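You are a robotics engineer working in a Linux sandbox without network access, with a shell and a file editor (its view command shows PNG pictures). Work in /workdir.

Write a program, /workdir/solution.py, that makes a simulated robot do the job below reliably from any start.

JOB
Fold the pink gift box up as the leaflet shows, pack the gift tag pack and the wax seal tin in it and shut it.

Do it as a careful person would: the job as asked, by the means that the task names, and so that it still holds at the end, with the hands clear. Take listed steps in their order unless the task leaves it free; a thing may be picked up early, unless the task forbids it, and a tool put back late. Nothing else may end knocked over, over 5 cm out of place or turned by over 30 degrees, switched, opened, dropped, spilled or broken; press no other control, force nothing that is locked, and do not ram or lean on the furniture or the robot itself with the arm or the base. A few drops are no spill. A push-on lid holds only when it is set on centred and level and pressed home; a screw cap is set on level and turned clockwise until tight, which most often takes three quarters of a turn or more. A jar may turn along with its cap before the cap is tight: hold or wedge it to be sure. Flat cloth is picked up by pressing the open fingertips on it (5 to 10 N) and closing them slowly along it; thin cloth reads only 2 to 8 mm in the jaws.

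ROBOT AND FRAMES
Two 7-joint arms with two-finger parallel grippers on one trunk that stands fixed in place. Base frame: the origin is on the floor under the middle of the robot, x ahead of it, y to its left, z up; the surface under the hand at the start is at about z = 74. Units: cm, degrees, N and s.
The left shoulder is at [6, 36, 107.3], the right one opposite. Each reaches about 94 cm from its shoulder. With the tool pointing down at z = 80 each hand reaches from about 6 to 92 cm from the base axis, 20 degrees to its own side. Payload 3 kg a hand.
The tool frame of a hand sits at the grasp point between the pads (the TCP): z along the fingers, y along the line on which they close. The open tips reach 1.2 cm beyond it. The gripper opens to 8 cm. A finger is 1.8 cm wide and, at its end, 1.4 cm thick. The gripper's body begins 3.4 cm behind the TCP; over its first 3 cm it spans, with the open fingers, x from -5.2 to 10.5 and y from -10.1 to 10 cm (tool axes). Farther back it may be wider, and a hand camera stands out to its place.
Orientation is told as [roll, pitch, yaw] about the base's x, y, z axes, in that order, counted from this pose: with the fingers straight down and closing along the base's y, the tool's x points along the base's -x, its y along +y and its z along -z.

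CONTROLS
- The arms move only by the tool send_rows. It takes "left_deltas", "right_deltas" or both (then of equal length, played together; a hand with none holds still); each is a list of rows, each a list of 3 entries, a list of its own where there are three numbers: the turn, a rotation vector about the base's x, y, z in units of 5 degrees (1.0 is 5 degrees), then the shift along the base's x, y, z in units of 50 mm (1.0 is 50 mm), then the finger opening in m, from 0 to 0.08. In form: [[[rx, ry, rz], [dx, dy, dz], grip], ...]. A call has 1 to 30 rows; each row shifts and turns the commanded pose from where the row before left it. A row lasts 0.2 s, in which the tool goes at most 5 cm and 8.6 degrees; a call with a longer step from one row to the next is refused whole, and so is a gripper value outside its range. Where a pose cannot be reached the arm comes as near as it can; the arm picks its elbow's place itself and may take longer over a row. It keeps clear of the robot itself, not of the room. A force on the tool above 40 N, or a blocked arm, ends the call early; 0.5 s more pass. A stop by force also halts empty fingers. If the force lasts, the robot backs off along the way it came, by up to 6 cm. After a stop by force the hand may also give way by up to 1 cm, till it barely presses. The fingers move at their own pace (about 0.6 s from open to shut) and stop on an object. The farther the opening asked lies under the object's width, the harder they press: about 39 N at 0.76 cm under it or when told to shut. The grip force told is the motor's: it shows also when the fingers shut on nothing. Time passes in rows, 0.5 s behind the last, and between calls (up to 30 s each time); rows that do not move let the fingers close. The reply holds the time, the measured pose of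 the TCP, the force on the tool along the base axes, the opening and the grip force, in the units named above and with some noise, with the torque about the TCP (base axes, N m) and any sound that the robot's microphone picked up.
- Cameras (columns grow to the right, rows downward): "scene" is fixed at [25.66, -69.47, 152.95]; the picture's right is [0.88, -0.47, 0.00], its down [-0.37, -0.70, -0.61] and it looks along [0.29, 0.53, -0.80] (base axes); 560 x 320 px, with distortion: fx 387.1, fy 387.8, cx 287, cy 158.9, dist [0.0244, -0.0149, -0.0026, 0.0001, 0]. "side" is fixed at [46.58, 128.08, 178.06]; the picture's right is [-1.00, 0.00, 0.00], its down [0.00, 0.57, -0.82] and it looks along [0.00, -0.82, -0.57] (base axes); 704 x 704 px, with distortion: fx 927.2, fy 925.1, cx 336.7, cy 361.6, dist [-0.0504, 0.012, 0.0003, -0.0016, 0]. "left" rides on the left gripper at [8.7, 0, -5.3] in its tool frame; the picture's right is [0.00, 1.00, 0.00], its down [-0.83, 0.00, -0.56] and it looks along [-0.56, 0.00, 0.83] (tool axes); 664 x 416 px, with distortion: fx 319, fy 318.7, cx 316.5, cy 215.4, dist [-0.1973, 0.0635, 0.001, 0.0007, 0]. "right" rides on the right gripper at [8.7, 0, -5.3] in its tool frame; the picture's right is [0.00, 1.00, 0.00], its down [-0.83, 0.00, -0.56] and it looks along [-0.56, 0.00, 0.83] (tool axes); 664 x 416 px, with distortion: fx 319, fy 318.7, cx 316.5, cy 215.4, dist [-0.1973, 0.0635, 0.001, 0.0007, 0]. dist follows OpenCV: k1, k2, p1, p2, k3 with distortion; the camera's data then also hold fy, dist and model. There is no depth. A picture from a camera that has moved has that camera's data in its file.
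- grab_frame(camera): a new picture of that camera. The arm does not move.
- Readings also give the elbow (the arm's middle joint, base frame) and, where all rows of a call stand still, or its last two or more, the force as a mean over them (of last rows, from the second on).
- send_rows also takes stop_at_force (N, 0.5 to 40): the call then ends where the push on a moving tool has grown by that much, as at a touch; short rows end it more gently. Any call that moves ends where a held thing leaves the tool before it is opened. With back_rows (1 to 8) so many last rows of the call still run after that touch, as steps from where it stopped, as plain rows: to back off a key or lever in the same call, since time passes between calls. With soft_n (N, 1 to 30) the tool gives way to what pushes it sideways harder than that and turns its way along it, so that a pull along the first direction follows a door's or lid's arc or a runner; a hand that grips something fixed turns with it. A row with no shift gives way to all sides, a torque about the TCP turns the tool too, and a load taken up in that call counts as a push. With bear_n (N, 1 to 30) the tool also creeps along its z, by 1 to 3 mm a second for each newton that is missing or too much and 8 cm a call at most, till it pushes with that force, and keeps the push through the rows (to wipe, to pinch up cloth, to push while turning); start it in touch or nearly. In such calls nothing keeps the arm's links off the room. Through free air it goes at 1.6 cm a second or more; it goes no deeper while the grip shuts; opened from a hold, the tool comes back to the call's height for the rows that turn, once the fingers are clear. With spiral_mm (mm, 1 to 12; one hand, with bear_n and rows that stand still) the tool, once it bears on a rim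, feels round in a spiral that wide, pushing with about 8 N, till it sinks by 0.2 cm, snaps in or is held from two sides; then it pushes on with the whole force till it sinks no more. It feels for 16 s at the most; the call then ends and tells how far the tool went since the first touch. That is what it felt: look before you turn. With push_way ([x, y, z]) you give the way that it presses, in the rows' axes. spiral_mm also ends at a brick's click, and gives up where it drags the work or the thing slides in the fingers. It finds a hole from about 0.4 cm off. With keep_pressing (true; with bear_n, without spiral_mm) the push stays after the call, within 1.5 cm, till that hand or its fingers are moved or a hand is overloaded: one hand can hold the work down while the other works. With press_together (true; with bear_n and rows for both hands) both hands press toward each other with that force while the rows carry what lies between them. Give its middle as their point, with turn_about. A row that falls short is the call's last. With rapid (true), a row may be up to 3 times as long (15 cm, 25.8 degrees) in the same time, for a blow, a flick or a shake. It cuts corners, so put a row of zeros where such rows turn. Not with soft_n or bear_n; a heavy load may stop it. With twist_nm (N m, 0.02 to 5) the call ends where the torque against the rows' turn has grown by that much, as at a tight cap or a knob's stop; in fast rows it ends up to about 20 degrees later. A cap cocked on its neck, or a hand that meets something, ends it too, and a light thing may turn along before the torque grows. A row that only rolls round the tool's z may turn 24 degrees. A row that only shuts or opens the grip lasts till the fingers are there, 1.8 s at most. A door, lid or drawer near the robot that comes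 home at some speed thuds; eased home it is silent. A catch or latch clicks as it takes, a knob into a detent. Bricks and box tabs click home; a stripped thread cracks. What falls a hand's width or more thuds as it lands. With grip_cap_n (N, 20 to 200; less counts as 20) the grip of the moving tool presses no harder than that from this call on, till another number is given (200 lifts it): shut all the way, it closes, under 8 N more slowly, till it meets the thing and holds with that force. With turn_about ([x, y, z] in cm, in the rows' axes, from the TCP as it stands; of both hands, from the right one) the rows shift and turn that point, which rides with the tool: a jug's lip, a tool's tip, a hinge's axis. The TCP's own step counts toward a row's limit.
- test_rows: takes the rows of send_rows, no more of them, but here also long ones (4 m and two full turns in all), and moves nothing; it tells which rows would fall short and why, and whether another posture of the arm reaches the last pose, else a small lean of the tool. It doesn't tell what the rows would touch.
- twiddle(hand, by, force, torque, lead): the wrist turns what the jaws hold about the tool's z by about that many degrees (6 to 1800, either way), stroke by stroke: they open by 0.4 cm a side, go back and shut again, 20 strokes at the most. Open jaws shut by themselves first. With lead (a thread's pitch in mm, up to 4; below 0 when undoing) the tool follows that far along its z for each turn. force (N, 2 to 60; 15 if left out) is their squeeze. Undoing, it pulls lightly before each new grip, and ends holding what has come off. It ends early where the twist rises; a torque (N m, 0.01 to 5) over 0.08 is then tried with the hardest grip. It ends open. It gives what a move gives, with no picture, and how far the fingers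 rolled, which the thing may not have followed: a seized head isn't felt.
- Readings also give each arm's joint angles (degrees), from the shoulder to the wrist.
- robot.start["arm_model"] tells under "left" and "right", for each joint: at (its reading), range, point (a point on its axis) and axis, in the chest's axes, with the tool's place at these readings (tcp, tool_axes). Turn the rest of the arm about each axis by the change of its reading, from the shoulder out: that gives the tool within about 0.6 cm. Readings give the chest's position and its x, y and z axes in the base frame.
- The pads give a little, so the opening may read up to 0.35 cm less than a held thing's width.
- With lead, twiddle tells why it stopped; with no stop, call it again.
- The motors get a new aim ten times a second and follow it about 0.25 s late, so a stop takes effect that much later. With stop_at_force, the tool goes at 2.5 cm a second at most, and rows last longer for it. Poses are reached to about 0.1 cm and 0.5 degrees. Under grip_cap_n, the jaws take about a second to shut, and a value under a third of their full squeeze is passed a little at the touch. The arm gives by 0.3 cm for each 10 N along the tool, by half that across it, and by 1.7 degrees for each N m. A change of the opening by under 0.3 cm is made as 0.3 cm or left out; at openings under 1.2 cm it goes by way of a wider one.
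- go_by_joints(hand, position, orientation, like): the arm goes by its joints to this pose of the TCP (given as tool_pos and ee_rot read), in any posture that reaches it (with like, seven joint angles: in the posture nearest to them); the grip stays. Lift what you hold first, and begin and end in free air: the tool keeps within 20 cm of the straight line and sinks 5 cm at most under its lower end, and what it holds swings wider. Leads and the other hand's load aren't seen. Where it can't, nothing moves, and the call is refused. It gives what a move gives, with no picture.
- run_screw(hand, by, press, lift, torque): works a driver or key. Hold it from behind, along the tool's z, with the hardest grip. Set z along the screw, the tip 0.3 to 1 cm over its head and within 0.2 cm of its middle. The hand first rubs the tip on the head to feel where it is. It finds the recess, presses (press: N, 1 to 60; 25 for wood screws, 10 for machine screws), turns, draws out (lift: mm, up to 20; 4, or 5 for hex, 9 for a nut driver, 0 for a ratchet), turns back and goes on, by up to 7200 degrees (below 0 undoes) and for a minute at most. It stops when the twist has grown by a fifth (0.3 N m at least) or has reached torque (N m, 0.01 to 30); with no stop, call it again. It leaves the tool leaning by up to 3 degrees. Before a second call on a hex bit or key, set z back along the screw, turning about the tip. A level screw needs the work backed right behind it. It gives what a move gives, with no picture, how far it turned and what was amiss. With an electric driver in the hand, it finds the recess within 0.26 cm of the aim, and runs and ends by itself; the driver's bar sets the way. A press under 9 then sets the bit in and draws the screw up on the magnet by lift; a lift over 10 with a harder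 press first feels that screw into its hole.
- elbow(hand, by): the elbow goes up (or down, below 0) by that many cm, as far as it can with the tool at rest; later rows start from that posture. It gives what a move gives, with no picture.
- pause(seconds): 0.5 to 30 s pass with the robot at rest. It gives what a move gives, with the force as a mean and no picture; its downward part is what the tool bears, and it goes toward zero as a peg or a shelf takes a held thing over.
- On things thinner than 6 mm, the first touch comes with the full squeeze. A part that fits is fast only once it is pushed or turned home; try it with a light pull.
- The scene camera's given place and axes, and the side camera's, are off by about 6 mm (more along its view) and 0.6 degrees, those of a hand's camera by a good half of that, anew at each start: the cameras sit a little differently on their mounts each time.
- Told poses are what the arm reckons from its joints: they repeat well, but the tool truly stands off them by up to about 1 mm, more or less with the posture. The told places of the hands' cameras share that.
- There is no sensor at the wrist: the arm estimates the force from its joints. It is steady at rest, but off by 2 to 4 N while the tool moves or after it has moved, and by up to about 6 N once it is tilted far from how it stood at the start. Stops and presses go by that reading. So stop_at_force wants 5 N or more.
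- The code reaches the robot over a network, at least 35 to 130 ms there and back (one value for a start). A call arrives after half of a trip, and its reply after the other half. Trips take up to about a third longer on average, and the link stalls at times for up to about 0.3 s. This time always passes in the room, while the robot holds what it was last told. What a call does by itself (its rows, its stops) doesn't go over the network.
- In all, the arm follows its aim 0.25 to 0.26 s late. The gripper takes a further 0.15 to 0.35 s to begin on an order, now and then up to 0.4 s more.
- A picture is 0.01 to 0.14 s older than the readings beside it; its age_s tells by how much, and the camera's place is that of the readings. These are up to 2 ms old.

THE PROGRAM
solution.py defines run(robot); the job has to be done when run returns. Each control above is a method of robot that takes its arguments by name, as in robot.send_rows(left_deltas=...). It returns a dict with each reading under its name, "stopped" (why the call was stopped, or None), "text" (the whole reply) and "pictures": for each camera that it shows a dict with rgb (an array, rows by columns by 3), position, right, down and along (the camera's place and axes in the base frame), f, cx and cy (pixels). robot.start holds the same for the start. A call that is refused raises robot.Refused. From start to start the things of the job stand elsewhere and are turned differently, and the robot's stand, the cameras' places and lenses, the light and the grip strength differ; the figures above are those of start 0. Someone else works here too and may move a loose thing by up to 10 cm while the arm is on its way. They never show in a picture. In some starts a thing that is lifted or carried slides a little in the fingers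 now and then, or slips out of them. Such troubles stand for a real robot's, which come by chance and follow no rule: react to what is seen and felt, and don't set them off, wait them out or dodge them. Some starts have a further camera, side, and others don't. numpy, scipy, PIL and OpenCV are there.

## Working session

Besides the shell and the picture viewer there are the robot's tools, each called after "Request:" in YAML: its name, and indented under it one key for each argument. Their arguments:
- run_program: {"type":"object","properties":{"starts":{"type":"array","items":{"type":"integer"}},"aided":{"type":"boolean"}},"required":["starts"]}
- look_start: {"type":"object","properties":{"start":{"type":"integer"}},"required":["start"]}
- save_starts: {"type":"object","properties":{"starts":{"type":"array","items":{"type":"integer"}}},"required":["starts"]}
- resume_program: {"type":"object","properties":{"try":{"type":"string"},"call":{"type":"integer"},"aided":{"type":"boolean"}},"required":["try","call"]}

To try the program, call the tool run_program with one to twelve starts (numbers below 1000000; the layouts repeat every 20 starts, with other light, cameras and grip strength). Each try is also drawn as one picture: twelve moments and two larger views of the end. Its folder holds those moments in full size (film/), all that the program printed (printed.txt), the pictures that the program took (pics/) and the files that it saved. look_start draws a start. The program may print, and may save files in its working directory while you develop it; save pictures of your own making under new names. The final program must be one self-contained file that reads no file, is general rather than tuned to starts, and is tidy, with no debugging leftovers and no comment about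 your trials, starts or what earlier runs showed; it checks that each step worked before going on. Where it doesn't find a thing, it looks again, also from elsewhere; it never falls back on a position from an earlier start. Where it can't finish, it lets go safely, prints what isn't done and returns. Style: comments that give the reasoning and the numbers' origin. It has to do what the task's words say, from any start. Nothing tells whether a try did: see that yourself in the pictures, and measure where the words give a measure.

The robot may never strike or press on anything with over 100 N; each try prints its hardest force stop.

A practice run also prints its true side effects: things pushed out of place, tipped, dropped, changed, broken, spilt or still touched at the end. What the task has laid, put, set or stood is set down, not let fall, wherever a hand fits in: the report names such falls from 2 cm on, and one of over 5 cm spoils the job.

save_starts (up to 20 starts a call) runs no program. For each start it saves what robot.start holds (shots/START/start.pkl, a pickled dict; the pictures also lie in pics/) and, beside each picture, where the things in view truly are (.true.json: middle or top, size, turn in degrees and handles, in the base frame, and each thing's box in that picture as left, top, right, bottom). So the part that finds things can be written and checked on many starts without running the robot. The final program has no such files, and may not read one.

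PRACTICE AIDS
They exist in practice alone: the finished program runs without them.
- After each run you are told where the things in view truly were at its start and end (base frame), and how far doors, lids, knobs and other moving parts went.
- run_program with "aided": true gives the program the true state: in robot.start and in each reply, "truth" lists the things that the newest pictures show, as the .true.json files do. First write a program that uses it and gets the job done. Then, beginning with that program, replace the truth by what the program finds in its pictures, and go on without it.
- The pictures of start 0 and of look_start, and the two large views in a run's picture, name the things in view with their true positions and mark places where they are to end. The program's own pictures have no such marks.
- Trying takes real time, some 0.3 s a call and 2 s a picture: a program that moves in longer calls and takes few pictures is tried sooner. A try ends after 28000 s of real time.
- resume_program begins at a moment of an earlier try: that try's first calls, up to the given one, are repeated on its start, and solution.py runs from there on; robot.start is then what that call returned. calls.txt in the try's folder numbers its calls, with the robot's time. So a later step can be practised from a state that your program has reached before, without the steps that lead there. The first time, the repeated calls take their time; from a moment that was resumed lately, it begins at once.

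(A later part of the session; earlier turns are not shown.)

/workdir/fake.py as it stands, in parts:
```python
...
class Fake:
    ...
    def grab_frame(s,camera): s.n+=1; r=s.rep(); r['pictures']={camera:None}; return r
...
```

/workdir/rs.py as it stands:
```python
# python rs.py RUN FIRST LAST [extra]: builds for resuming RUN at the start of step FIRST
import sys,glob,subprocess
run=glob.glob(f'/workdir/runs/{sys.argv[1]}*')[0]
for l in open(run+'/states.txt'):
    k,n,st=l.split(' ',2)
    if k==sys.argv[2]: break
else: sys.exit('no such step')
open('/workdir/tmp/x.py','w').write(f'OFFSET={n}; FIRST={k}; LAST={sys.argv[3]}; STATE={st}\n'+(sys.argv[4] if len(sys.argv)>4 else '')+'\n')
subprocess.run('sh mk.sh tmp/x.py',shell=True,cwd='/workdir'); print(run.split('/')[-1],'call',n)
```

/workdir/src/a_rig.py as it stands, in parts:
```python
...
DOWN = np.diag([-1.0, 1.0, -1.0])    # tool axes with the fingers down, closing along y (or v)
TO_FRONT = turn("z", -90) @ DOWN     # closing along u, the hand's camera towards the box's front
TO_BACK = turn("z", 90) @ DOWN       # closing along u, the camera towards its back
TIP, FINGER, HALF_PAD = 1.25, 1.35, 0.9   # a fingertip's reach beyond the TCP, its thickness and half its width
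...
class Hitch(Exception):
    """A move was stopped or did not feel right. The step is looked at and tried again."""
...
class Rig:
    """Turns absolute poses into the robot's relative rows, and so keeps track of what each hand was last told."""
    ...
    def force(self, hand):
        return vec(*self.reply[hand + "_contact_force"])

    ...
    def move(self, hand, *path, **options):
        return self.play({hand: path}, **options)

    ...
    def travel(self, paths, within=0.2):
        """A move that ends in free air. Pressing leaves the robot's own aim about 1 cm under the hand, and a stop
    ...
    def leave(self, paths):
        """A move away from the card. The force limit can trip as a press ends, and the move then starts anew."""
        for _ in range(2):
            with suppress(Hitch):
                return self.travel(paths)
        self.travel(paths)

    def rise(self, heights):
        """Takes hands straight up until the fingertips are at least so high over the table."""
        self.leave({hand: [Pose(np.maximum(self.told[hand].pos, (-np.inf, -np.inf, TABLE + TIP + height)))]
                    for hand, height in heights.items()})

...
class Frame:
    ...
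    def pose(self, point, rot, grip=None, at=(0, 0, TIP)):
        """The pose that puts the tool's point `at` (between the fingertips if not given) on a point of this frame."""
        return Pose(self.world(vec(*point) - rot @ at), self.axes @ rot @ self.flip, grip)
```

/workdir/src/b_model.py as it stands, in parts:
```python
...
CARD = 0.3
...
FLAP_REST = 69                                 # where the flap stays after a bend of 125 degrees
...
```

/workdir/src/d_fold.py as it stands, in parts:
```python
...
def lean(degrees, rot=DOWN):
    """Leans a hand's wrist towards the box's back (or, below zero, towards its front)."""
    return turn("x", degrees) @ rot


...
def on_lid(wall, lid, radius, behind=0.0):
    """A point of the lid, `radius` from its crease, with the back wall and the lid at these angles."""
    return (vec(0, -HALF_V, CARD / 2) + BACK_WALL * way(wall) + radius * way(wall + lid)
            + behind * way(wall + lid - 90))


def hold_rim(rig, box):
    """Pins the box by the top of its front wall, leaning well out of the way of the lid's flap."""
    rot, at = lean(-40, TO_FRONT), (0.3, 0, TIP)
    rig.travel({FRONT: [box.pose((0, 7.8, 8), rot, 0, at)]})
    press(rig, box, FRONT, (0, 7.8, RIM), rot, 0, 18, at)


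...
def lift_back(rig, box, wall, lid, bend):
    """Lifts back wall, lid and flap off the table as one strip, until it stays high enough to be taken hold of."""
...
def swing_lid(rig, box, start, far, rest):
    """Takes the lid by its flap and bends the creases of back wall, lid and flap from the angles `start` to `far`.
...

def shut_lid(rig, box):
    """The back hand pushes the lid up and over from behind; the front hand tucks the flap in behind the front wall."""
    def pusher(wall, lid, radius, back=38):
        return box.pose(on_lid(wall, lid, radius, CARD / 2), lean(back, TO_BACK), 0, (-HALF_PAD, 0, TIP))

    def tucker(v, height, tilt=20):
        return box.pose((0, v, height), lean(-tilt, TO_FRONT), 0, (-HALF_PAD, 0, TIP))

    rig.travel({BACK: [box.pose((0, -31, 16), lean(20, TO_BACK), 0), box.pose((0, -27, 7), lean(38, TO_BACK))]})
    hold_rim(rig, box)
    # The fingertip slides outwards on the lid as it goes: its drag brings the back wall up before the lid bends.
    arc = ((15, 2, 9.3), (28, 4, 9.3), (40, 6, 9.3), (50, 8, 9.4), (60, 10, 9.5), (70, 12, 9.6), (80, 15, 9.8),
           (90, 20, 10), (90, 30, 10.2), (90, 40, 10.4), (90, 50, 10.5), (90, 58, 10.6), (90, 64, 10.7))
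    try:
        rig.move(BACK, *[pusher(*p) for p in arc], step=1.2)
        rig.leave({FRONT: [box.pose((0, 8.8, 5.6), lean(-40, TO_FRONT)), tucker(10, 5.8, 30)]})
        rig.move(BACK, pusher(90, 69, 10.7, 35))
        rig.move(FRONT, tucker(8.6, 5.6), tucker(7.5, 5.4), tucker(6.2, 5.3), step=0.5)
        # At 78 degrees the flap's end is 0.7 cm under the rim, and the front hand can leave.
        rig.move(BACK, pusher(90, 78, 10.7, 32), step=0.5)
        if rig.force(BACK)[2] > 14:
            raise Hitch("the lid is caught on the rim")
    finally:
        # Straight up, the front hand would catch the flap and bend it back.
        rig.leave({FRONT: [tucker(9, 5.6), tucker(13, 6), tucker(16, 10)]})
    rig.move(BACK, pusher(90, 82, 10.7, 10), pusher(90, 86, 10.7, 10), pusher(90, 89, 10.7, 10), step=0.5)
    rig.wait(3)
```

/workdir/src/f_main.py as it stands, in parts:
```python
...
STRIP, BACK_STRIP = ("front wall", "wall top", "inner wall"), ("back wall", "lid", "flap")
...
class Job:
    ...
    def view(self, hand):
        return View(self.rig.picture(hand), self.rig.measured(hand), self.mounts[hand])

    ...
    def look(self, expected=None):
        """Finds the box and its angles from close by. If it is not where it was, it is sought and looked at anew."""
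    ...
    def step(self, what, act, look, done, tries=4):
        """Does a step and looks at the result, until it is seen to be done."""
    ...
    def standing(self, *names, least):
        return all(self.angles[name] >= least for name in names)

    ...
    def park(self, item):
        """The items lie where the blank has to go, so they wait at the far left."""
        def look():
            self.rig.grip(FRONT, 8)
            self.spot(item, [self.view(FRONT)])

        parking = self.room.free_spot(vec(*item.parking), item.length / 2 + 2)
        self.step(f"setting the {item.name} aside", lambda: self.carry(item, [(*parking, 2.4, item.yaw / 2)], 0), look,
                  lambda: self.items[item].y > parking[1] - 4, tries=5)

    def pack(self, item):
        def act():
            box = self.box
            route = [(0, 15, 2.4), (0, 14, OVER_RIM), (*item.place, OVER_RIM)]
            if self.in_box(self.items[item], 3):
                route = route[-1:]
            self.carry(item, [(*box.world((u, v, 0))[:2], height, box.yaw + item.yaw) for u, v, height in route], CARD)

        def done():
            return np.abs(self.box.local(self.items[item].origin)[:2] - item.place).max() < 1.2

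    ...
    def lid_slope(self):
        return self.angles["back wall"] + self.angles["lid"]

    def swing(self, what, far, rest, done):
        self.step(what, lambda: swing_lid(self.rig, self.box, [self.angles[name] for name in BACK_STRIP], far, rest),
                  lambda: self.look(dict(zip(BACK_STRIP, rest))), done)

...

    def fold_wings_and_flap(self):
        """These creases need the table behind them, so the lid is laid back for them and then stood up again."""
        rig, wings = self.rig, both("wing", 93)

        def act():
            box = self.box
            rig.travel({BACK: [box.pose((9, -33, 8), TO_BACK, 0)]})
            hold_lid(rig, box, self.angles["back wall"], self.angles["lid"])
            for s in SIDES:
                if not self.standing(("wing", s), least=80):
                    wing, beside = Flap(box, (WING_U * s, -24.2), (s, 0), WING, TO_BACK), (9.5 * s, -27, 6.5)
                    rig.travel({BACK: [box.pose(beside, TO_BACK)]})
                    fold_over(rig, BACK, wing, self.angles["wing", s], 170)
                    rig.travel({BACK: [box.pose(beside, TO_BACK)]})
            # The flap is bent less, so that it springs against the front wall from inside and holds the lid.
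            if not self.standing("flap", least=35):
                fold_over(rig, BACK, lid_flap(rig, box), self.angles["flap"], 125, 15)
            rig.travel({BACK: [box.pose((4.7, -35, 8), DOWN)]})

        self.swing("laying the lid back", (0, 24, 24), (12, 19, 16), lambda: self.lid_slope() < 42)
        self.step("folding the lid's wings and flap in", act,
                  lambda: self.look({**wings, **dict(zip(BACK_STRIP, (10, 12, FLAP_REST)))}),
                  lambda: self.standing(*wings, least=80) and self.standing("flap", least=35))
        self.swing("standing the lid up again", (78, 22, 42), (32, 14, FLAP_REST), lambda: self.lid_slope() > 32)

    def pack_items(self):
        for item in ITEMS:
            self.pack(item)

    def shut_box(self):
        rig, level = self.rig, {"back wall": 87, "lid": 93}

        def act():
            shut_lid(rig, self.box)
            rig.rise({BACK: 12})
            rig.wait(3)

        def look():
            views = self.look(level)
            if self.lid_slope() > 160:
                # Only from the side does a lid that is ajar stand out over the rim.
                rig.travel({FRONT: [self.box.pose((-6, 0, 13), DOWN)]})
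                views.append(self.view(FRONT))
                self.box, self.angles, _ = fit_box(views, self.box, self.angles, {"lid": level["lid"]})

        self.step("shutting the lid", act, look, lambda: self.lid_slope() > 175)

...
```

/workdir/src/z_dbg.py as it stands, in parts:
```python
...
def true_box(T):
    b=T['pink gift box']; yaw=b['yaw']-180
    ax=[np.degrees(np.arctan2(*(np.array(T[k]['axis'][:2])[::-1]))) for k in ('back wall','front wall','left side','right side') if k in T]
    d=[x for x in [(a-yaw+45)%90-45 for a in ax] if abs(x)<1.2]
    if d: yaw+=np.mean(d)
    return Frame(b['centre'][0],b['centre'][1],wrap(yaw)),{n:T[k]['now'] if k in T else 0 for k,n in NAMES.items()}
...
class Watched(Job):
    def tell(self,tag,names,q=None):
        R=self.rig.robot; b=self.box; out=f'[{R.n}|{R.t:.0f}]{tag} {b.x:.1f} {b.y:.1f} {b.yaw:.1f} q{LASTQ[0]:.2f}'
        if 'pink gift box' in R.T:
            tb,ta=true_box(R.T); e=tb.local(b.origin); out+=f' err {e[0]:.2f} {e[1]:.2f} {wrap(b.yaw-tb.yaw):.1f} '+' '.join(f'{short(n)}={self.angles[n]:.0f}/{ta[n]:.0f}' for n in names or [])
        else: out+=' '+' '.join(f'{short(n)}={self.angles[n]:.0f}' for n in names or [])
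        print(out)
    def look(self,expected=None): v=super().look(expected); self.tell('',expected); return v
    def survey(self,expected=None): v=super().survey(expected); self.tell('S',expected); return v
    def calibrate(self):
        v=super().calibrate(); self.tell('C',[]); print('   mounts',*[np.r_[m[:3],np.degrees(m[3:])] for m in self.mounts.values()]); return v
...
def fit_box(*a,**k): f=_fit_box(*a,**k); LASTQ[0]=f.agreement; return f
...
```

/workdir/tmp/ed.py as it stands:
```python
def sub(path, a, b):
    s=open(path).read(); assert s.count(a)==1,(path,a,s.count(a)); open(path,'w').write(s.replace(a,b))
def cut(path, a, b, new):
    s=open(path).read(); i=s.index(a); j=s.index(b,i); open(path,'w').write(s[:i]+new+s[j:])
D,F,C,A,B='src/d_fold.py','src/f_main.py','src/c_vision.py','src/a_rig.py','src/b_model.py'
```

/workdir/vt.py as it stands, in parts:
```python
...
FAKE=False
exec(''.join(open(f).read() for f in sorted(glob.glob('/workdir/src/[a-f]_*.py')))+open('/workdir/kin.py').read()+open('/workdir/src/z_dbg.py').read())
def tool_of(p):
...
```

Request:
resume_program:
  try: "077_start102"
  call: 354
  aided: true

```text
start 102: the program ran to its end; ended at 720 s after 37 calls; force stops 0; side effects: none; picture: runs/079_start102/film.png
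truly, at the start (base frame, cm): pink gift box middle [43.5, -8.1, 74.1], turned 158.0 degrees; gift tag pack middle [35.5, 17.5, 74.8], turned -108.0 degrees; pink gift box inside top [43.4, -8.2, 74.3], turned 158.0 degrees; wax seal tin middle [49.1, 16.9, 74.8], turned -91.0 degrees; pink gift box left back ear middle [49.3, -21.0, 74.1], turned to 0.0 degrees (shut 90.0, open 0.0); pink gift box left lid wing middle [44.7, -29.6, 74.1], turned to 0.0 degrees (shut 90.0, open 0.0); pink gift box left side middle [53.0, -12.0, 74.1], turned to 0.0 degrees (shut 90.0, open 0.0); pink gift box back wall middle [39.7, -17.2, 74.1], turned to -0.0 degrees (shut 90.0, open 0.0); pink gift box lid middle [36.2, -25.8, 74.1], turned to 0.0 degrees (shut 90.0, open 0.0); pink gift box left front ear middle [56.8, -2.7, 74.1], turned to -0.0 degrees (shut 90.0, open 0.0); pink gift box lid flap middle [32.8, -34.0, 74.1], turned to 0.0 degrees (shut 90.0, open 0.0); roller handle middle [64.0, -41.1, 76.5], turned -90.0 degrees; pink gift box right back ear middle [30.2, -13.2, 74.1], turned to 0.0 degrees (shut 90.0, open 0.0); pink gift box front wall middle [47.2, 1.0, 74.1], turned to -0.0 degrees (shut 90.0, open 0.0); pink gift box right lid wing middle [27.5, -22.5, 74.1], turned to 0.0 degrees (shut 90.0, open 0.0); pink gift box right side middle [33.9, -4.2, 74.1], turned to 0.0 degrees (shut 90.0, open 0.0)
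truly, at the end (base frame, cm): pink gift box middle [43.5, 18.6, 74.1], turned -179.0 degrees; pink gift box inside top [43.5, 18.4, 74.3], turned -179.0 degrees; pink gift box lid middle [43.5, 17.8, 78.2], turned to 95.1 degrees (shut 90.0, open 0.0); pink gift box wall top middle [43.3, 25.9, 78.5], turned to 77.9 degrees (shut 90.0, open 0.0); pink gift box inner wall middle [43.3, 25.5, 76.5], turned to 100.9 degrees (shut 90.0, open 0.0); pink gift box front wall middle [43.3, 26.2, 76.3], turned to 89.5 degrees (shut 90.0, open 0.0); pink gift box left lid wing middle [51.1, 18.2, 76.5], turned to 93.0 degrees (shut 90.0, open 0.0); pink gift box right lid wing middle [35.8, 17.9, 76.5], turned to 91.4 degrees (shut 90.0, open 0.0); pink gift box right side middle [35.3, 18.4, 76.3], turned to 89.6 degrees (shut 90.0, open 0.0); pink gift box left side middle [51.6, 18.7, 76.3], turned to 89.6 degrees (shut 90.0, open 0.0); pink gift box back wall middle [43.7, 10.8, 76.3], turned to 87.2 degrees (shut 90.0, open 0.0); iron type holder middle [64.0, 9.0, 75.0], turned -90.0 degrees
truly, parts that move: pink gift box left back ear turns from 90 (shut) to 0 (open) degrees: 0 at the start, 0 to 90.1 on the way, 89.3 at the end; pink gift box left lid wing turns from 90 (shut) to 0 (open) degrees: 0 at the start, 0 to 93.1 on the way, 93 at the end; pink gift box left side turns from 90 (shut) to 0 (open) degrees: 0 at the start, 0 to 89.6 on the way, 89.6 at the end; pink gift box back wall turns from 90 (shut) to 0 (open) degrees: -0 at the start, -0 to 90.6 on the way, 87.2 at the end; pink gift box lid turns from 90 (shut) to 0 (open) degrees: 0 at the start, 0 to 95.2 on the way, 95.1 at the end; pink gift box left front ear turns from 90 (shut) to 0 (open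) degrees: -0 at the start, -0 to -0 on the way, -0 at the end; pink gift box lid flap turns from 90 (shut) to 0 (open) degrees: 0 at the start, 0 to 120 on the way, 84.5 at the end; pink gift box right back ear turns from 90 (shut) to 0 (open) degrees: 0 at the start, 0 to 90.1 on the way, 89.4 at the end
== 13 exp
356 0 begin    y18.5 BW86.8 L90.3 FL88.4 w93.0,91.4 lidz 78.8 flapz 77.4 F1
363 671 p89      y18.6 BW87.3 L93.3 FL86.3 w93.0,91.4 lidz 78.4 flapz 76.6 F-0
366 673 up       y18.6 BW87.1 L93.3 FL86.3 w93.0,91.4 lidz 78.4 flapz 76.6 F-1
369 684 wait     y18.6 BW87.1 L93.3 FL86.3 w93.0,91.4 lidz 78.4 flapz 76.6 F-1
374 689 p91      y18.5 BW87.1 L95.2 FL84.4 w93.0,91.4 lidz 78.1 flapz 76.1 F1
377 691 up       y18.5 BW87.3 L95.2 FL84.4 w93.0,91.4 lidz 78.1 flapz 76.1 F-0
380 702 wait     y18.5 BW87.3 L95.2 FL84.4 w93.0,91.4 lidz 78.1 flapz 76.1 F-0
385 707 p93      y18.5 BW87.3 L93.6 FL86.4 w93.0,91.4 lidz 78.1 flapz 76.1 F8
388 709 up       y18.6 BW87.2 L95.1 FL84.5 w93.0,91.4 lidz 78.2 flapz 76.2 F0
391 720 wait     y18.6 BW87.2 L95.1 FL84.5 w93.0,91.4 lidz 78.2 flapz 76.2 F0
DONE 27.4 12.6
```

```bash
cd /workdir && python - <<'E'
exec(open('tmp/ed.py').read())
s=open(D).read(); i=s.index('def shut_lid(')
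s=s[:i]+'''def behind_lid(box, wall, lid, radius, tilt=38):
    """The back hand, with its shut fingertips against the lid's outside."""
    return box.pose(on_lid(wall, lid, radius, CARD / 2), lean(tilt, TO_BACK), 0, (-HALF_PAD, 0, TIP))


def push_back_up(rig, box):
    """Pushes the lid from behind until the back wall stands against the sides. The fingertip slides outwards as it
    goes: its drag brings the wall up before the lid's own crease gives."""
    rig.travel({BACK: [box.pose((0, -32, 16), lean(20, TO_BACK), 0), box.pose((0, -28, 6), lean(38, TO_BACK))]})
    hold_rim(rig, box)
    arc = ((15, 2, 9.3), (28, 4, 9.3), (40, 6, 9.3), (50, 8, 9.4), (60, 10, 9.5), (70, 12, 9.6), (80, 15, 9.8),
           (90, 20, 10), (90, 30, 10.2))
    rig.move(BACK, *[behind_lid(box, *p) for p in arc], step=1.2)


def shut_lid(rig, box):
    """The back hand pushes the lid up and over; the front hand tucks the flap in behind the front wall."""
    def tucker(v, height, tilt=20):
        return box.pose((0, v, height), lean(-tilt, TO_FRONT), 0, (-HALF_PAD, 0, TIP))

    push_back_up(rig, box)
    try:
        rig.move(BACK, *[behind_lid(box, 90, *p) for p in ((40, 10.4), (50, 10.5), (58, 10.6), (64, 10.7))], step=1.2)
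        rig.leave({FRONT: [box.pose((0, 8.8, 5.6), lean(-40, TO_FRONT)), tucker(10, 5.8, 30)]})
        rig.move(BACK, behind_lid(box, 90, 69, 10.7, 35))
        rig.move(FRONT, tucker(8.6, 5.6), tucker(7.5, 5.4), tucker(6.2, 5.3), step=0.5)
        # At 78 degrees the flap's end is 0.7 cm under the rim, and the front hand can leave.
        rig.move(BACK, behind_lid(box, 90, 78, 10.7, 32), step=0.5)
        if rig.force(BACK)[2] > 14:
            raise Hitch("the lid is caught on the rim")
    finally:
        # Straight up, the front hand would catch the flap and bend it back.
        rig.leave({FRONT: [tucker(9, 5.6), tucker(13, 6), tucker(16, 10)]})


def press_lid(rig, box):
    """Presses the lid flush, where friction holds it. It can come up a little as the box settles, hence twice."""
    for _ in range(2):
        rig.move(BACK, *[behind_lid(box, 90, lid, 10.7, 10) for lid in (82, 86, 89)], step=0.5)
        rig.wait(2)
    rig.rise({BACK: 12})
'''
open(D,'w').write(s)
cut(F,'    def swing(','    def fold_wings_and_flap(','''    def look_at_lid(self, *angles):
        return self.look(dict(zip(BACK_STRIP, angles)))

    def fold_back_wall(self):
        rig = self.rig

        def push():
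            push_back_up(rig, self.box)
            rig.wait(2.5)
            rig.move(BACK, behind_lid(self.box, 60, 12, 9.5), self.box.pose((0, -28, 9), lean(38, TO_BACK)))

        self.step("lifting the lid off the table", lambda: lift_back(rig, self.box, *map(self.angles.get, BACK_STRIP)),
                  lambda: self.look_at_lid(14, 20, 16), lambda: self.lid_slope() > 22)
        self.step("folding the back wall up", push, lambda: self.look_at_lid(42, 18, 16), lambda: self.lid_slope() > 44)

''')
sub(F,'''        self.swing("laying the lid back"''','''        def swing(what, far, rest, done):
            self.step(what, lambda: swing_lid(rig, self.box, [self.angles[name] for name in BACK_STRIP], far, rest),
                      lambda: self.look_at_lid(*rest), done)

        swing("laying the lid back"''')
sub(F,'self.swing("standing','swing("standing')
sub(F,'(10, 12, FLAP_REST)','(15, 10, FLAP_REST)')
sub(F,'''            shut_lid(rig, self.box)
            rig.rise({BACK: 12})
            rig.wait(3)
''','''            box = self.box
            if self.lid_slope() < 168:
                shut_lid(rig, box)
            else:
                rig.travel({FRONT: [box.pose((0, 16, 12), TO_FRONT)]})
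                rig.travel({BACK: [behind_lid(box, 90, 60, 10.7, 10)]})
            press_lid(rig, box)
''')
sub(F,'lambda: self.lid_slope() > 175)','lambda: self.lid_slope() > 178)')
E
cat > tmp/e1.py <<'E'
_wait=Rig.wait
def wait(s,t):
    _wait(s,t); R=s.robot
    if t==2.5:
        for c in 'left','side': R.grab_frame(camera=c)
        b,a=true_box(R.T); print('   wait',R.n,t,R.T['pink gift box']['centre'],R.T['pink gift box']['tilt'],[round(a[n]) for n in BACK_STRIP])
Rig.wait=wait
E
python rs.py 077_start102 10 13 "$(cat tmp/e1.py)"
```

```text
077_start102 call 206
```

Request:
resume_program:
  try: "077_start102"
  call: 206
  aided: true

```text
start 102: the program ran to its end; ended at 661 s after 152 calls; force stops 0; side effects: none; picture: runs/080_start102/film.png
truly, at the start (base frame, cm): pink gift box middle [43.5, -8.1, 74.1], turned 158.0 degrees; gift tag pack middle [35.5, 17.5, 74.8], turned -108.0 degrees; pink gift box inside top [43.4, -8.2, 74.3], turned 158.0 degrees; wax seal tin middle [49.1, 16.9, 74.8], turned -91.0 degrees; pink gift box left back ear middle [49.3, -21.0, 74.1], turned to 0.0 degrees (shut 90.0, open 0.0); pink gift box left lid wing middle [44.7, -29.6, 74.1], turned to 0.0 degrees (shut 90.0, open 0.0); pink gift box left side middle [53.0, -12.0, 74.1], turned to 0.0 degrees (shut 90.0, open 0.0); pink gift box back wall middle [39.7, -17.2, 74.1], turned to -0.0 degrees (shut 90.0, open 0.0); pink gift box lid middle [36.2, -25.8, 74.1], turned to 0.0 degrees (shut 90.0, open 0.0); pink gift box left front ear middle [56.8, -2.7, 74.1], turned to -0.0 degrees (shut 90.0, open 0.0); pink gift box lid flap middle [32.8, -34.0, 74.1], turned to 0.0 degrees (shut 90.0, open 0.0); roller handle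 middle [64.0, -41.1, 76.5], turned -90.0 degrees; pink gift box right back ear middle [30.2, -13.2, 74.1], turned to 0.0 degrees (shut 90.0, open 0.0); pink gift box front wall middle [47.2, 1.0, 74.1], turned to -0.0 degrees (shut 90.0, open 0.0); pink gift box right lid wing middle [27.5, -22.5, 74.1], turned to 0.0 degrees (shut 90.0, open 0.0); pink gift box right side middle [33.9, -4.2, 74.1], turned to 0.0 degrees (shut 90.0, open 0.0)
truly, at the end (base frame, cm): pink gift box middle [43.5, 18.7, 74.1], turned -180.0 degrees; gift tag pack middle [43.7, 15.3, 75.1], turned -91.0 degrees; wax seal tin middle [43.5, 21.7, 75.1], turned -135.0 degrees; pink gift box lid middle [43.5, 18.0, 78.3], turned to 93.8 degrees (shut 90.0, open 0.0); pink gift box right lid wing middle [35.9, 18.2, 76.7], turned to 92.5 degrees (shut 90.0, open 0.0); pink gift box right side middle [35.3, 18.6, 76.3], turned to 89.3 degrees (shut 90.0, open 0.0); pink gift box wall top middle [43.5, 26.0, 78.5], turned to 78.0 degrees (shut 90.0, open 0.0); pink gift box right back ear middle [37.8, 11.3, 76.3], turned to 89.6 degrees (shut 90.0, open 0.0); pink gift box lid flap middle [43.5, 25.2, 76.5], turned to 85.7 degrees (shut 90.0, open 0.0); pink gift box inner wall middle [43.5, 25.7, 76.5], turned to 100.8 degrees (shut 90.0, open 0.0); pink gift box back wall middle [43.6, 10.9, 76.3], turned to 87.2 degrees (shut 90.0, open 0.0); pink gift box front wall middle [43.5, 26.4, 76.3], turned to 89.5 degrees (shut 90.0, open 0.0); pink gift box left lid wing middle [51.2, 18.3, 76.7], turned to 91.6 degrees (shut 90.0, open 0.0); pink gift box left back ear middle [49.3, 11.4, 76.3], turned to 89.3 degrees (shut 90.0, open 0.0); pink gift box left side middle [51.7, 18.7, 76.3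], turned to 89.3 degrees (shut 90.0, open 0.0); iron type holder middle [64.0, 9.0, 75.0], turned -90.0 degrees
truly, parts that move: pink gift box left back ear turns from 90 (shut) to 0 (open) degrees: 0 at the start, -39.8 to 156.2 on the way, 89.3 at the end; pink gift box left lid wing turns from 90 (shut) to 0 (open) degrees: 0 at the start, 0 to 161.4 on the way, 91.6 at the end; pink gift box left side turns from 90 (shut) to 0 (open) degrees: 0 at the start, 0 to 149.6 on the way, 89.3 at the end; pink gift box back wall turns from 90 (shut) to 0 (open) degrees: -0 at the start, -0.6 to 90.6 on the way, 87.2 at the end; pink gift box lid turns from 90 (shut) to 0 (open) degrees: 0 at the start, -0.3 to 93.8 on the way, 93.8 at the end; pink gift box left front ear turns from 90 (shut) to 0 (open) degrees: -0 at the start, -39.8 to 158.9 on the way, 89.5 at the end; pink gift box lid flap turns from 90 (shut) to 0 (open) degrees: 0 at the start, -0.1 to 123.2 on the way, 85.7 at the end; pink gift box right back ear turns from 90 (shut) to 0 (open) degrees: 0 at the start, -45.4 to 158.7 on the way, 89.6 at the end
== 10 fold_back_wall
[231|413] 43.2 19.0 0.4 q0.99 err 0.01 -0.15 -0.1 BW=11/0 LID=25/17 FL=16/16
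   wait 239 2.5 [43.3, 19.3, 74.1] 0 [82, 39, 43]
[243|437] 43.2 19.0 0.5 q0.99 err 0.02 -0.09 -0.0 BW=37/82 LID=19/19 FL=16/43
== 11 fold_wings_and_flap
   wait 253 2.5 [43.3, 19.3, 74.1] 0 [82, 22, 28]
[259|466] 43.3 19.0 0.5 q0.99 err -0.01 -0.10 -0.1 BW=6/82 LID=22/17 FL=16/31
[297|546] 43.4 18.9 0.3 q0.98 err 0.02 -0.11 0.1 w+=90/92 w-=91/93 BW=11/82 LID=5/14 FL=69/69
   wait 307 2.5 [43.5, 18.5, 74.7] 4 [82, 36, 36]
[313|576] 43.5 18.2 0.5 q0.99 err 0.01 -0.19 -0.1 BW=22/82 LID=11/18 FL=69/64
== 12 pack_items
   316 pack 42.2 41.2 0 s0.83 err -0.2 -0.0
[325|598] 43.5 18.3 0.5 q0.99 err -0.01 -0.12 -0.1 
   325 pack 43.5 14.9 0 s0.84 err -0.2 -0.2
   328 tin 54.0 38.9 0 s0.91 err 0.0 -0.1
[337|616] 43.5 18.3 0.4 q0.99 err -0.01 -0.13 -0.1 
   337 tin 43.4 20.9 0 s0.92 err -0.1 -0.3
== 13 shut_box
[356|656] 43.5 18.5 0.4 q1.00 err 0.02 -0.18 -0.2 BW=86/87 LID=93/94
DONE 87.09579766600764 92.8038674743338
```

```bash
cd /workdir && python - <<'E'
exec(open('tmp/ed.py').read())
sub(F,'''    def calibrate(self):''','''    def look_from_side(self, views, hand, v, height, unsure):
        """Adds a view across the box to those from its front. Only there do the lid's and the flap's angles show well."""
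        self.rig.travel({hand: [self.box.pose((-6, v, height), DOWN, 8)]})
        self.box, self.angles, _ = fit_box([*views, self.view(hand)], self.box, self.angles, unsure)

    def calibrate(self):''')
sub(F,'''                # Only from the side does a lid that is ajar stand out over the rim.
                rig.travel({FRONT: [self.box.pose((-6, 0, 13), DOWN)]})
                views.append(self.view(FRONT))
                self.box, self.angles, _ = fit_box(views, self.box, self.angles, {"lid": level["lid"]})
''','''                self.look_from_side(views, FRONT, 0, 13, {"lid": level["lid"]})
''')
cut(F,'        def swing(what','    def pack_items(','''        def look():
            strip = dict(zip(BACK_STRIP, (12, 12, FLAP_REST)))
            self.look_from_side(self.look({**wings, **strip}), BACK, -24, 22, strip)

        def swing(what, far, rest, done):
            self.step(what, lambda: swing_lid(rig, self.box, [self.angles[name] for name in BACK_STRIP], far, rest),
                      lambda: self.look_at_lid(*rest), done)

        swing("laying the lid back", (0, 24, 24), (10, 19, 28), lambda: self.lid_slope() < 42)
        self.angles["flap"] = 28    # as the hands have left it, whatever the view from the front made of it
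        self.step("folding the lid's wings and flap in", act, look,
                  lambda: self.standing(*wings, least=80) and self.standing("flap", least=48))
        swing("standing the lid up again", (78, 22, 42), (26, 16, FLAP_REST), lambda: self.lid_slope() > 30)

''')
sub(F,'if not self.standing("flap", least=35):','if not self.standing("flap", least=48):')
sub(F,'self.look_at_lid(42, 18, 16)','self.look_at_lid(38, 19, 28)')
sub('src/z_dbg.py',"    def survey(self,expected=None)","    def look_from_side(self,*a): super().look_from_side(*a); self.tell('side',a[-1])\n    def survey(self,expected=None)")
E
python rs.py 077_start102 10 11 ""
```

```text
077_start102 call 206
```

Request:
resume_program:
  try: "077_start102"
  call: 206
  aided: true

```text
start 102: the program ran to its end; ended at 575 s after 102 calls; force stops 0; side effects: none; picture: runs/081_start102/film.png
truly, at the start (base frame, cm): pink gift box middle [43.5, -8.1, 74.1], turned 158.0 degrees; gift tag pack middle [35.5, 17.5, 74.8], turned -108.0 degrees; pink gift box inside top [43.4, -8.2, 74.3], turned 158.0 degrees; wax seal tin middle [49.1, 16.9, 74.8], turned -91.0 degrees; pink gift box left back ear middle [49.3, -21.0, 74.1], turned to 0.0 degrees (shut 90.0, open 0.0); pink gift box left lid wing middle [44.7, -29.6, 74.1], turned to 0.0 degrees (shut 90.0, open 0.0); pink gift box left side middle [53.0, -12.0, 74.1], turned to 0.0 degrees (shut 90.0, open 0.0); pink gift box back wall middle [39.7, -17.2, 74.1], turned to -0.0 degrees (shut 90.0, open 0.0); pink gift box lid middle [36.2, -25.8, 74.1], turned to 0.0 degrees (shut 90.0, open 0.0); pink gift box left front ear middle [56.8, -2.7, 74.1], turned to -0.0 degrees (shut 90.0, open 0.0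); pink gift box lid flap middle [32.8, -34.0, 74.1], turned to 0.0 degrees (shut 90.0, open 0.0); roller handle middle [64.0, -41.1, 76.5], turned -90.0 degrees; pink gift box right back ear middle [30.2, -13.2, 74.1], turned to 0.0 degrees (shut 90.0, open 0.0); pink gift box front wall middle [47.2, 1.0, 74.1], turned to -0.0 degrees (shut 90.0, open 0.0); pink gift box right lid wing middle [27.5, -22.5, 74.1], turned to 0.0 degrees (shut 90.0, open 0.0); pink gift box right side middle [33.9, -4.2, 74.1], turned to 0.0 degrees (shut 90.0, open 0.0)
truly, at the end (base frame, cm): pink gift box middle [43.5, 18.8, 74.1], turned -179.0 degrees; gift tag pack middle [42.4, 41.2, 74.8], turned -91.0 degrees; pink gift box inside top [43.5, 18.6, 74.3], turned -179.0 degrees; wax seal tin middle [54.0, 39.0, 74.8], turned -91.0 degrees; pink gift box lid flap middle [43.9, -3.0, 86.7], turned to 67.1 degrees (shut 90.0, open 0.0); pink gift box wall top middle [43.4, 26.2, 78.5], turned to 78.4 degrees (shut 90.0, open 0.0); pink gift box inner wall middle [43.4, 25.8, 76.5], turned to 100.4 degrees (shut 90.0, open 0.0); pink gift box front wall middle [43.4, 26.5, 76.3], turned to 89.5 degrees (shut 90.0, open 0.0); pink gift box lid middle [43.8, 1.7, 80.3], turned to 24.0 degrees (shut 90.0, open 0.0); pink gift box right side middle [35.3, 18.7, 76.3], turned to 88.6 degrees (shut 90.0, open 0.0); pink gift box left side middle [51.7, 18.9, 76.3], turned to 89.3 degrees (shut 90.0, open 0.0); pink gift box right lid wing middle [36.2, 2.5, 81.7], turned to 93.0 degrees (shut 90.0, open 0.0); pink gift box left lid wing middle [51.4, 2.7, 81.7], turned to 93.9 degrees (shut 90.0, open 0.0); pink gift box right back ear middle [37.9, 11.4, 76.3], turned to 89.4 degrees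 (shut 90.0, open 0.0); pink gift box left back ear middle [49.4, 11.5, 76.3], turned to 88.0 degrees (shut 90.0, open 0.0); pink gift box back wall middle [43.7, 9.1, 74.8], turned to 18.0 degrees (shut 90.0, open 0.0)
truly, parts that move: pink gift box left back ear turns from 90 (shut) to 0 (open) degrees: 0 at the start, 0 to 88.4 on the way, 88 at the end; pink gift box left lid wing turns from 90 (shut) to 0 (open) degrees: 0 at the start, 0 to 164.3 on the way, 93.9 at the end; pink gift box left side turns from 90 (shut) to 0 (open) degrees: 0 at the start, 0 to 89.5 on the way, 89.3 at the end; pink gift box back wall turns from 90 (shut) to 0 (open) degrees: -0 at the start, -0.1 to 73.1 on the way, 18 at the end; pink gift box lid turns from 90 (shut) to 0 (open) degrees: 0 at the start, 0 to 50.2 on the way, 24 at the end; pink gift box left front ear turns from 90 (shut) to 0 (open) degrees: -0 at the start, -0 to 90.7 on the way, 89.5 at the end; pink gift box lid flap turns from 90 (shut) to 0 (open) degrees: 0 at the start, -0.1 to 118.8 on the way, 67.1 at the end; pink gift box right back ear turns from 90 (shut) to 0 (open) degrees: 0 at the start, 0 to 89.7 on the way, 89.4 at the end
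== 10 fold_back_wall
[230|412] 43.2 19.0 0.7 q1.00 err 0.00 -0.12 0.1 BW=10/0 LID=25/20 FL=16/16
[240|437] 43.3 19.1 0.7 q0.99 err -0.04 -0.11 0.1 BW=35/0 LID=21/24 FL=28/42
== 11 fold_wings_and_flap
[254|464] 43.3 19.1 0.8 q0.99 err -0.04 -0.10 0.2 BW=5/0 LID=24/24 FL=28/32
[292|544] 43.4 18.9 0.8 q0.98 err 0.05 -0.08 0.2 w+=92/94 w-=91/93 BW=10/0 LID=9/18 FL=69/67
[294|548]side 43.4 19.0 1.0 q0.95 err -0.00 -0.01 0.4 BW=3/7 LID=25/18 FL=65/67
[308|574] 43.5 18.7 1.0 q0.98 err 0.00 -0.11 -0.2 BW=22/18 LID=19/24 FL=69/67
DONE 22.21365246106564 18.78137617320315
```

```bash
cd /workdir && awk 'length>120 {print FILENAME": "FNR}' src/[a-f]_*.py; wc -l src/*.py; cat src/a_*.py
```

```text
src/f_main.py: 89
  191 src/a_rig.py
   69 src/b_model.py
  253 src/c_vision.py
  373 src/d_fold.py
  464 src/f_main.py
   70 src/z_dbg.py
 1420 total
"""Folds the pink gift box from its flat blank, packs the tag pack and the wax seal tin, and shuts it.

Units are cm, degrees and N. The box's own frame has its origin under the middle of the box floor, u across the box,
v towards its front wall and h up from the table. The blank is brought to lie with its front towards the robot's
left, so the left hand works the front and the right hand the back. One hand always holds the card while the other
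folds it. Card springs back by about two fifths of a bend, so each crease is bent well past its final angle.
After each step a hand camera looks at the box, and a jointed model is fitted to its outline. That gives both the
box's place for the next step and the angles that tell whether the last one worked.
"""
import re
from collections import namedtuple
from contextlib import suppress

import cv2
import numpy as np
from scipy import ndimage, optimize
from scipy.spatial.transform import Rotation


def vec(*values):
    return np.array(values, float)


def sin(degrees):
    return np.sin(np.radians(degrees))


def cos(degrees):
    return np.cos(np.radians(degrees))


def turn(axis, degrees):
    return Rotation.from_euler(axis, degrees, degrees=True).as_matrix()


def spin(axis, degrees):
    return Rotation.from_rotvec(degrees * np.asarray(axis, float), degrees=True).as_matrix()


def wrap(degrees, period=360):
    return (degrees + period / 2) % period - period / 2


# ----------------------------------------------------------------------------------------------------- the robot

HANDS = FRONT, BACK = "left", "right"
TABLE = 74.0
UP = vec(0, 0, 1)
DOWN = np.diag([-1.0, 1.0, -1.0])    # tool axes with the fingers down, closing along y (or v)
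TO_FRONT = turn("z", -90) @ DOWN     # closing along u, the hand's camera towards the box's front
TO_BACK = turn("z", 90) @ DOWN       # closing along u, the camera towards its back
TIP, FINGER, HALF_PAD = 1.25, 1.35, 0.9   # a fingertip's reach beyond the TCP, its thickness and half its width

Pose = namedtuple("Pose", "pos rot grip", defaults=(None, None, None))   # None: as it is


class Hitch(Exception):
    """A move was stopped or did not feel right. The step is looked at and tried again."""


class GiveUp(Exception):
    """A step could not be done."""


class Rig:
    """Turns absolute poses into the robot's relative rows, and so keeps track of what each hand was last told."""

    def __init__(self, robot):
        self.robot, self.reply, self.clicks = robot, robot.start, 0
        self.told = {hand: self.measured(hand) for hand in HANDS}

    def measured(self, hand):
        rot = Rotation.from_euler("xyz", self.reply[hand + "_ee_rot"], degrees=True).as_matrix() @ DOWN
        return Pose(vec(*self.reply[hand + "_tool_pos"]), rot, np.clip(self.reply[hand + "_opening"], 0, 8))

    def force(self, hand):
        return vec(*self.reply[hand + "_contact_force"])

    def resync(self, hand):
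        self.told[hand] = self.measured(hand)._replace(grip=self.told[hand].grip)

    def play(self, paths, step=4.8, carrying=False, **options):
        """Runs each hand through its poses, the hands in step. Returns False if a touch ended it, as was asked."""
        rows, poses = {hand: [] for hand in paths}, {hand: [] for hand in paths}
        for k in range(max(map(len, paths.values()))):
            legs = {}
            for hand, path in paths.items():
                old = self.told[hand]
                new = Pose(*(o if n is None else n for o, n in zip(old, path[min(k, len(path) - 1)])))
                legs[hand] = old, Rotation.from_matrix(new.rot @ old.rot.T).as_rotvec(degrees=True), new.pos - old.pos
                self.told[hand] = new
            # A row may turn 8.6 degrees and shift 5 cm; its units are 5 degrees, 5 cm and metres.
            needs = [max(np.linalg.norm(r) / 8.4, np.linalg.norm(d) / step, 1) for _, r, d in legs.values()]
            n = int(np.ceil(max(needs)))
            for hand, (old, r, d) in legs.items():
                grip = float(self.told[hand].grip)
                rows[hand] += [[(r / n / 5).tolist(), (d / n / 5).tolist(), grip / 100]] * n
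                poses[hand] += [Pose(old.pos + d * i / n, spin(r, i / n) @ old.rot, grip) for i in range(1, n + 1)]
        for first in range(0, max(map(len, rows.values())), 30):
            deltas = {hand + "_deltas": rows[hand][first:first + 30] for hand in paths}
            self.reply = self.robot.send_rows(**deltas, **options)
            self.clicks += self.reply["text"].count("click")
            why = self.reply["stopped"]
            if not why:
                continue
            for hand in paths:
                self.resync(hand)
            if "left the tool" in why and not carrying:
                # The jaws' hold on springy card comes and goes, which the robot takes for a lost thing.
                row = re.search(r"row (\d+)", why)
                rest = first + (int(row.group(1)) - 1 if row else 0)
                return self.play({hand: poses[hand][rest:] for hand in paths}, **options)
            if "stop_at_force" in options and "limit" not in why:
                return False
            raise Hitch(why.split(";")[0])
        return True

    def move(self, hand, *path, **options):
        return self.play({hand: path}, **options)

    def shift(self, hand, by, **options):
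        return self.move(hand, Pose(self.told[hand].pos + by), **options)

    def grip(self, hand, opening, **options):
        self.move(hand, Pose(grip=opening), **options)

    def travel(self, paths, within=0.2):
        """A move that ends in free air. Pressing leaves the robot's own aim about 1 cm under the hand, and a stop
        leaves it unknown; in free air the hand is at its aim, so here the difference shows and is taken out."""
        self.play(paths)
        aims = {hand: [self.told[hand]] for hand in paths
                if np.linalg.norm(self.measured(hand).pos - self.told[hand].pos) > within}
        for hand in aims:
            self.resync(hand)
        if aims:
            self.play(aims)

    def leave(self, paths):
        """A move away from the card. The force limit can trip as a press ends, and the move then starts anew."""
        for _ in range(2):
            with suppress(Hitch):
                return self.travel(paths)
        self.travel(paths)

    def rise(self, heights):
        """Takes hands straight up until the fingertips are at least so high over the table."""
        self.leave({hand: [Pose(np.maximum(self.told[hand].pos, (-np.inf, -np.inf, TABLE + TIP + height)))]
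                    for hand, height in heights.items()})

    def elbows_out(self, hands, like):
        """The arms choose their elbows' places and over time draw them in, where the forearms are in each other's
        way. An elbow that is swung out shows in the second joint; `like` is such a posture for the pose at hand."""
        for hand in hands:
            if self.reply[hand + "_joint angles"][1] < like[1] - 12:
                pose = self.told[hand]
                angles = Rotation.from_matrix(pose.rot @ DOWN).as_euler("xyz", degrees=True)
                try:
                    self.reply = self.robot.go_by_joints(hand=hand, position=pose.pos.tolist(),
                                                         orientation=angles.tolist(), like=like)
                except self.robot.Refused:
                    continue
                self.resync(hand)

    def wait(self, seconds):
        self.reply = self.robot.pause(seconds=seconds)
        self.clicks += self.reply["text"].count("click")

    def picture(self, camera):
        return self.robot.grab_frame(camera=camera)["pictures"][camera]


class Frame:
    """A frame on the table. A mirrored one has v reversed, for the same work with the hands' parts swapped."""

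    def __init__(self, x=0.0, y=0.0, yaw=0.0, mirrored=False):
        self.x, self.y, self.yaw, self.origin = x, y, yaw, vec(x, y, TABLE)
        self.flip = np.diag([1.0, -1.0 if mirrored else 1.0, 1.0])
        self.axes = turn("z", yaw) @ self.flip
        self.front, self.back = (BACK, FRONT) if mirrored else (FRONT, BACK)

    def world(self, point):
        return self.origin + np.asarray(point, float) @ self.axes.T

    def local(self, point):
        return (point - self.origin) @ self.axes

    def pose(self, point, rot, grip=None, at=(0, 0, TIP)):
        """The pose that puts the tool's point `at` (between the fingertips if not given) on a point of this frame."""
        return Pose(self.world(vec(*point) - rot @ at), self.axes @ rot @ self.flip, grip)
```

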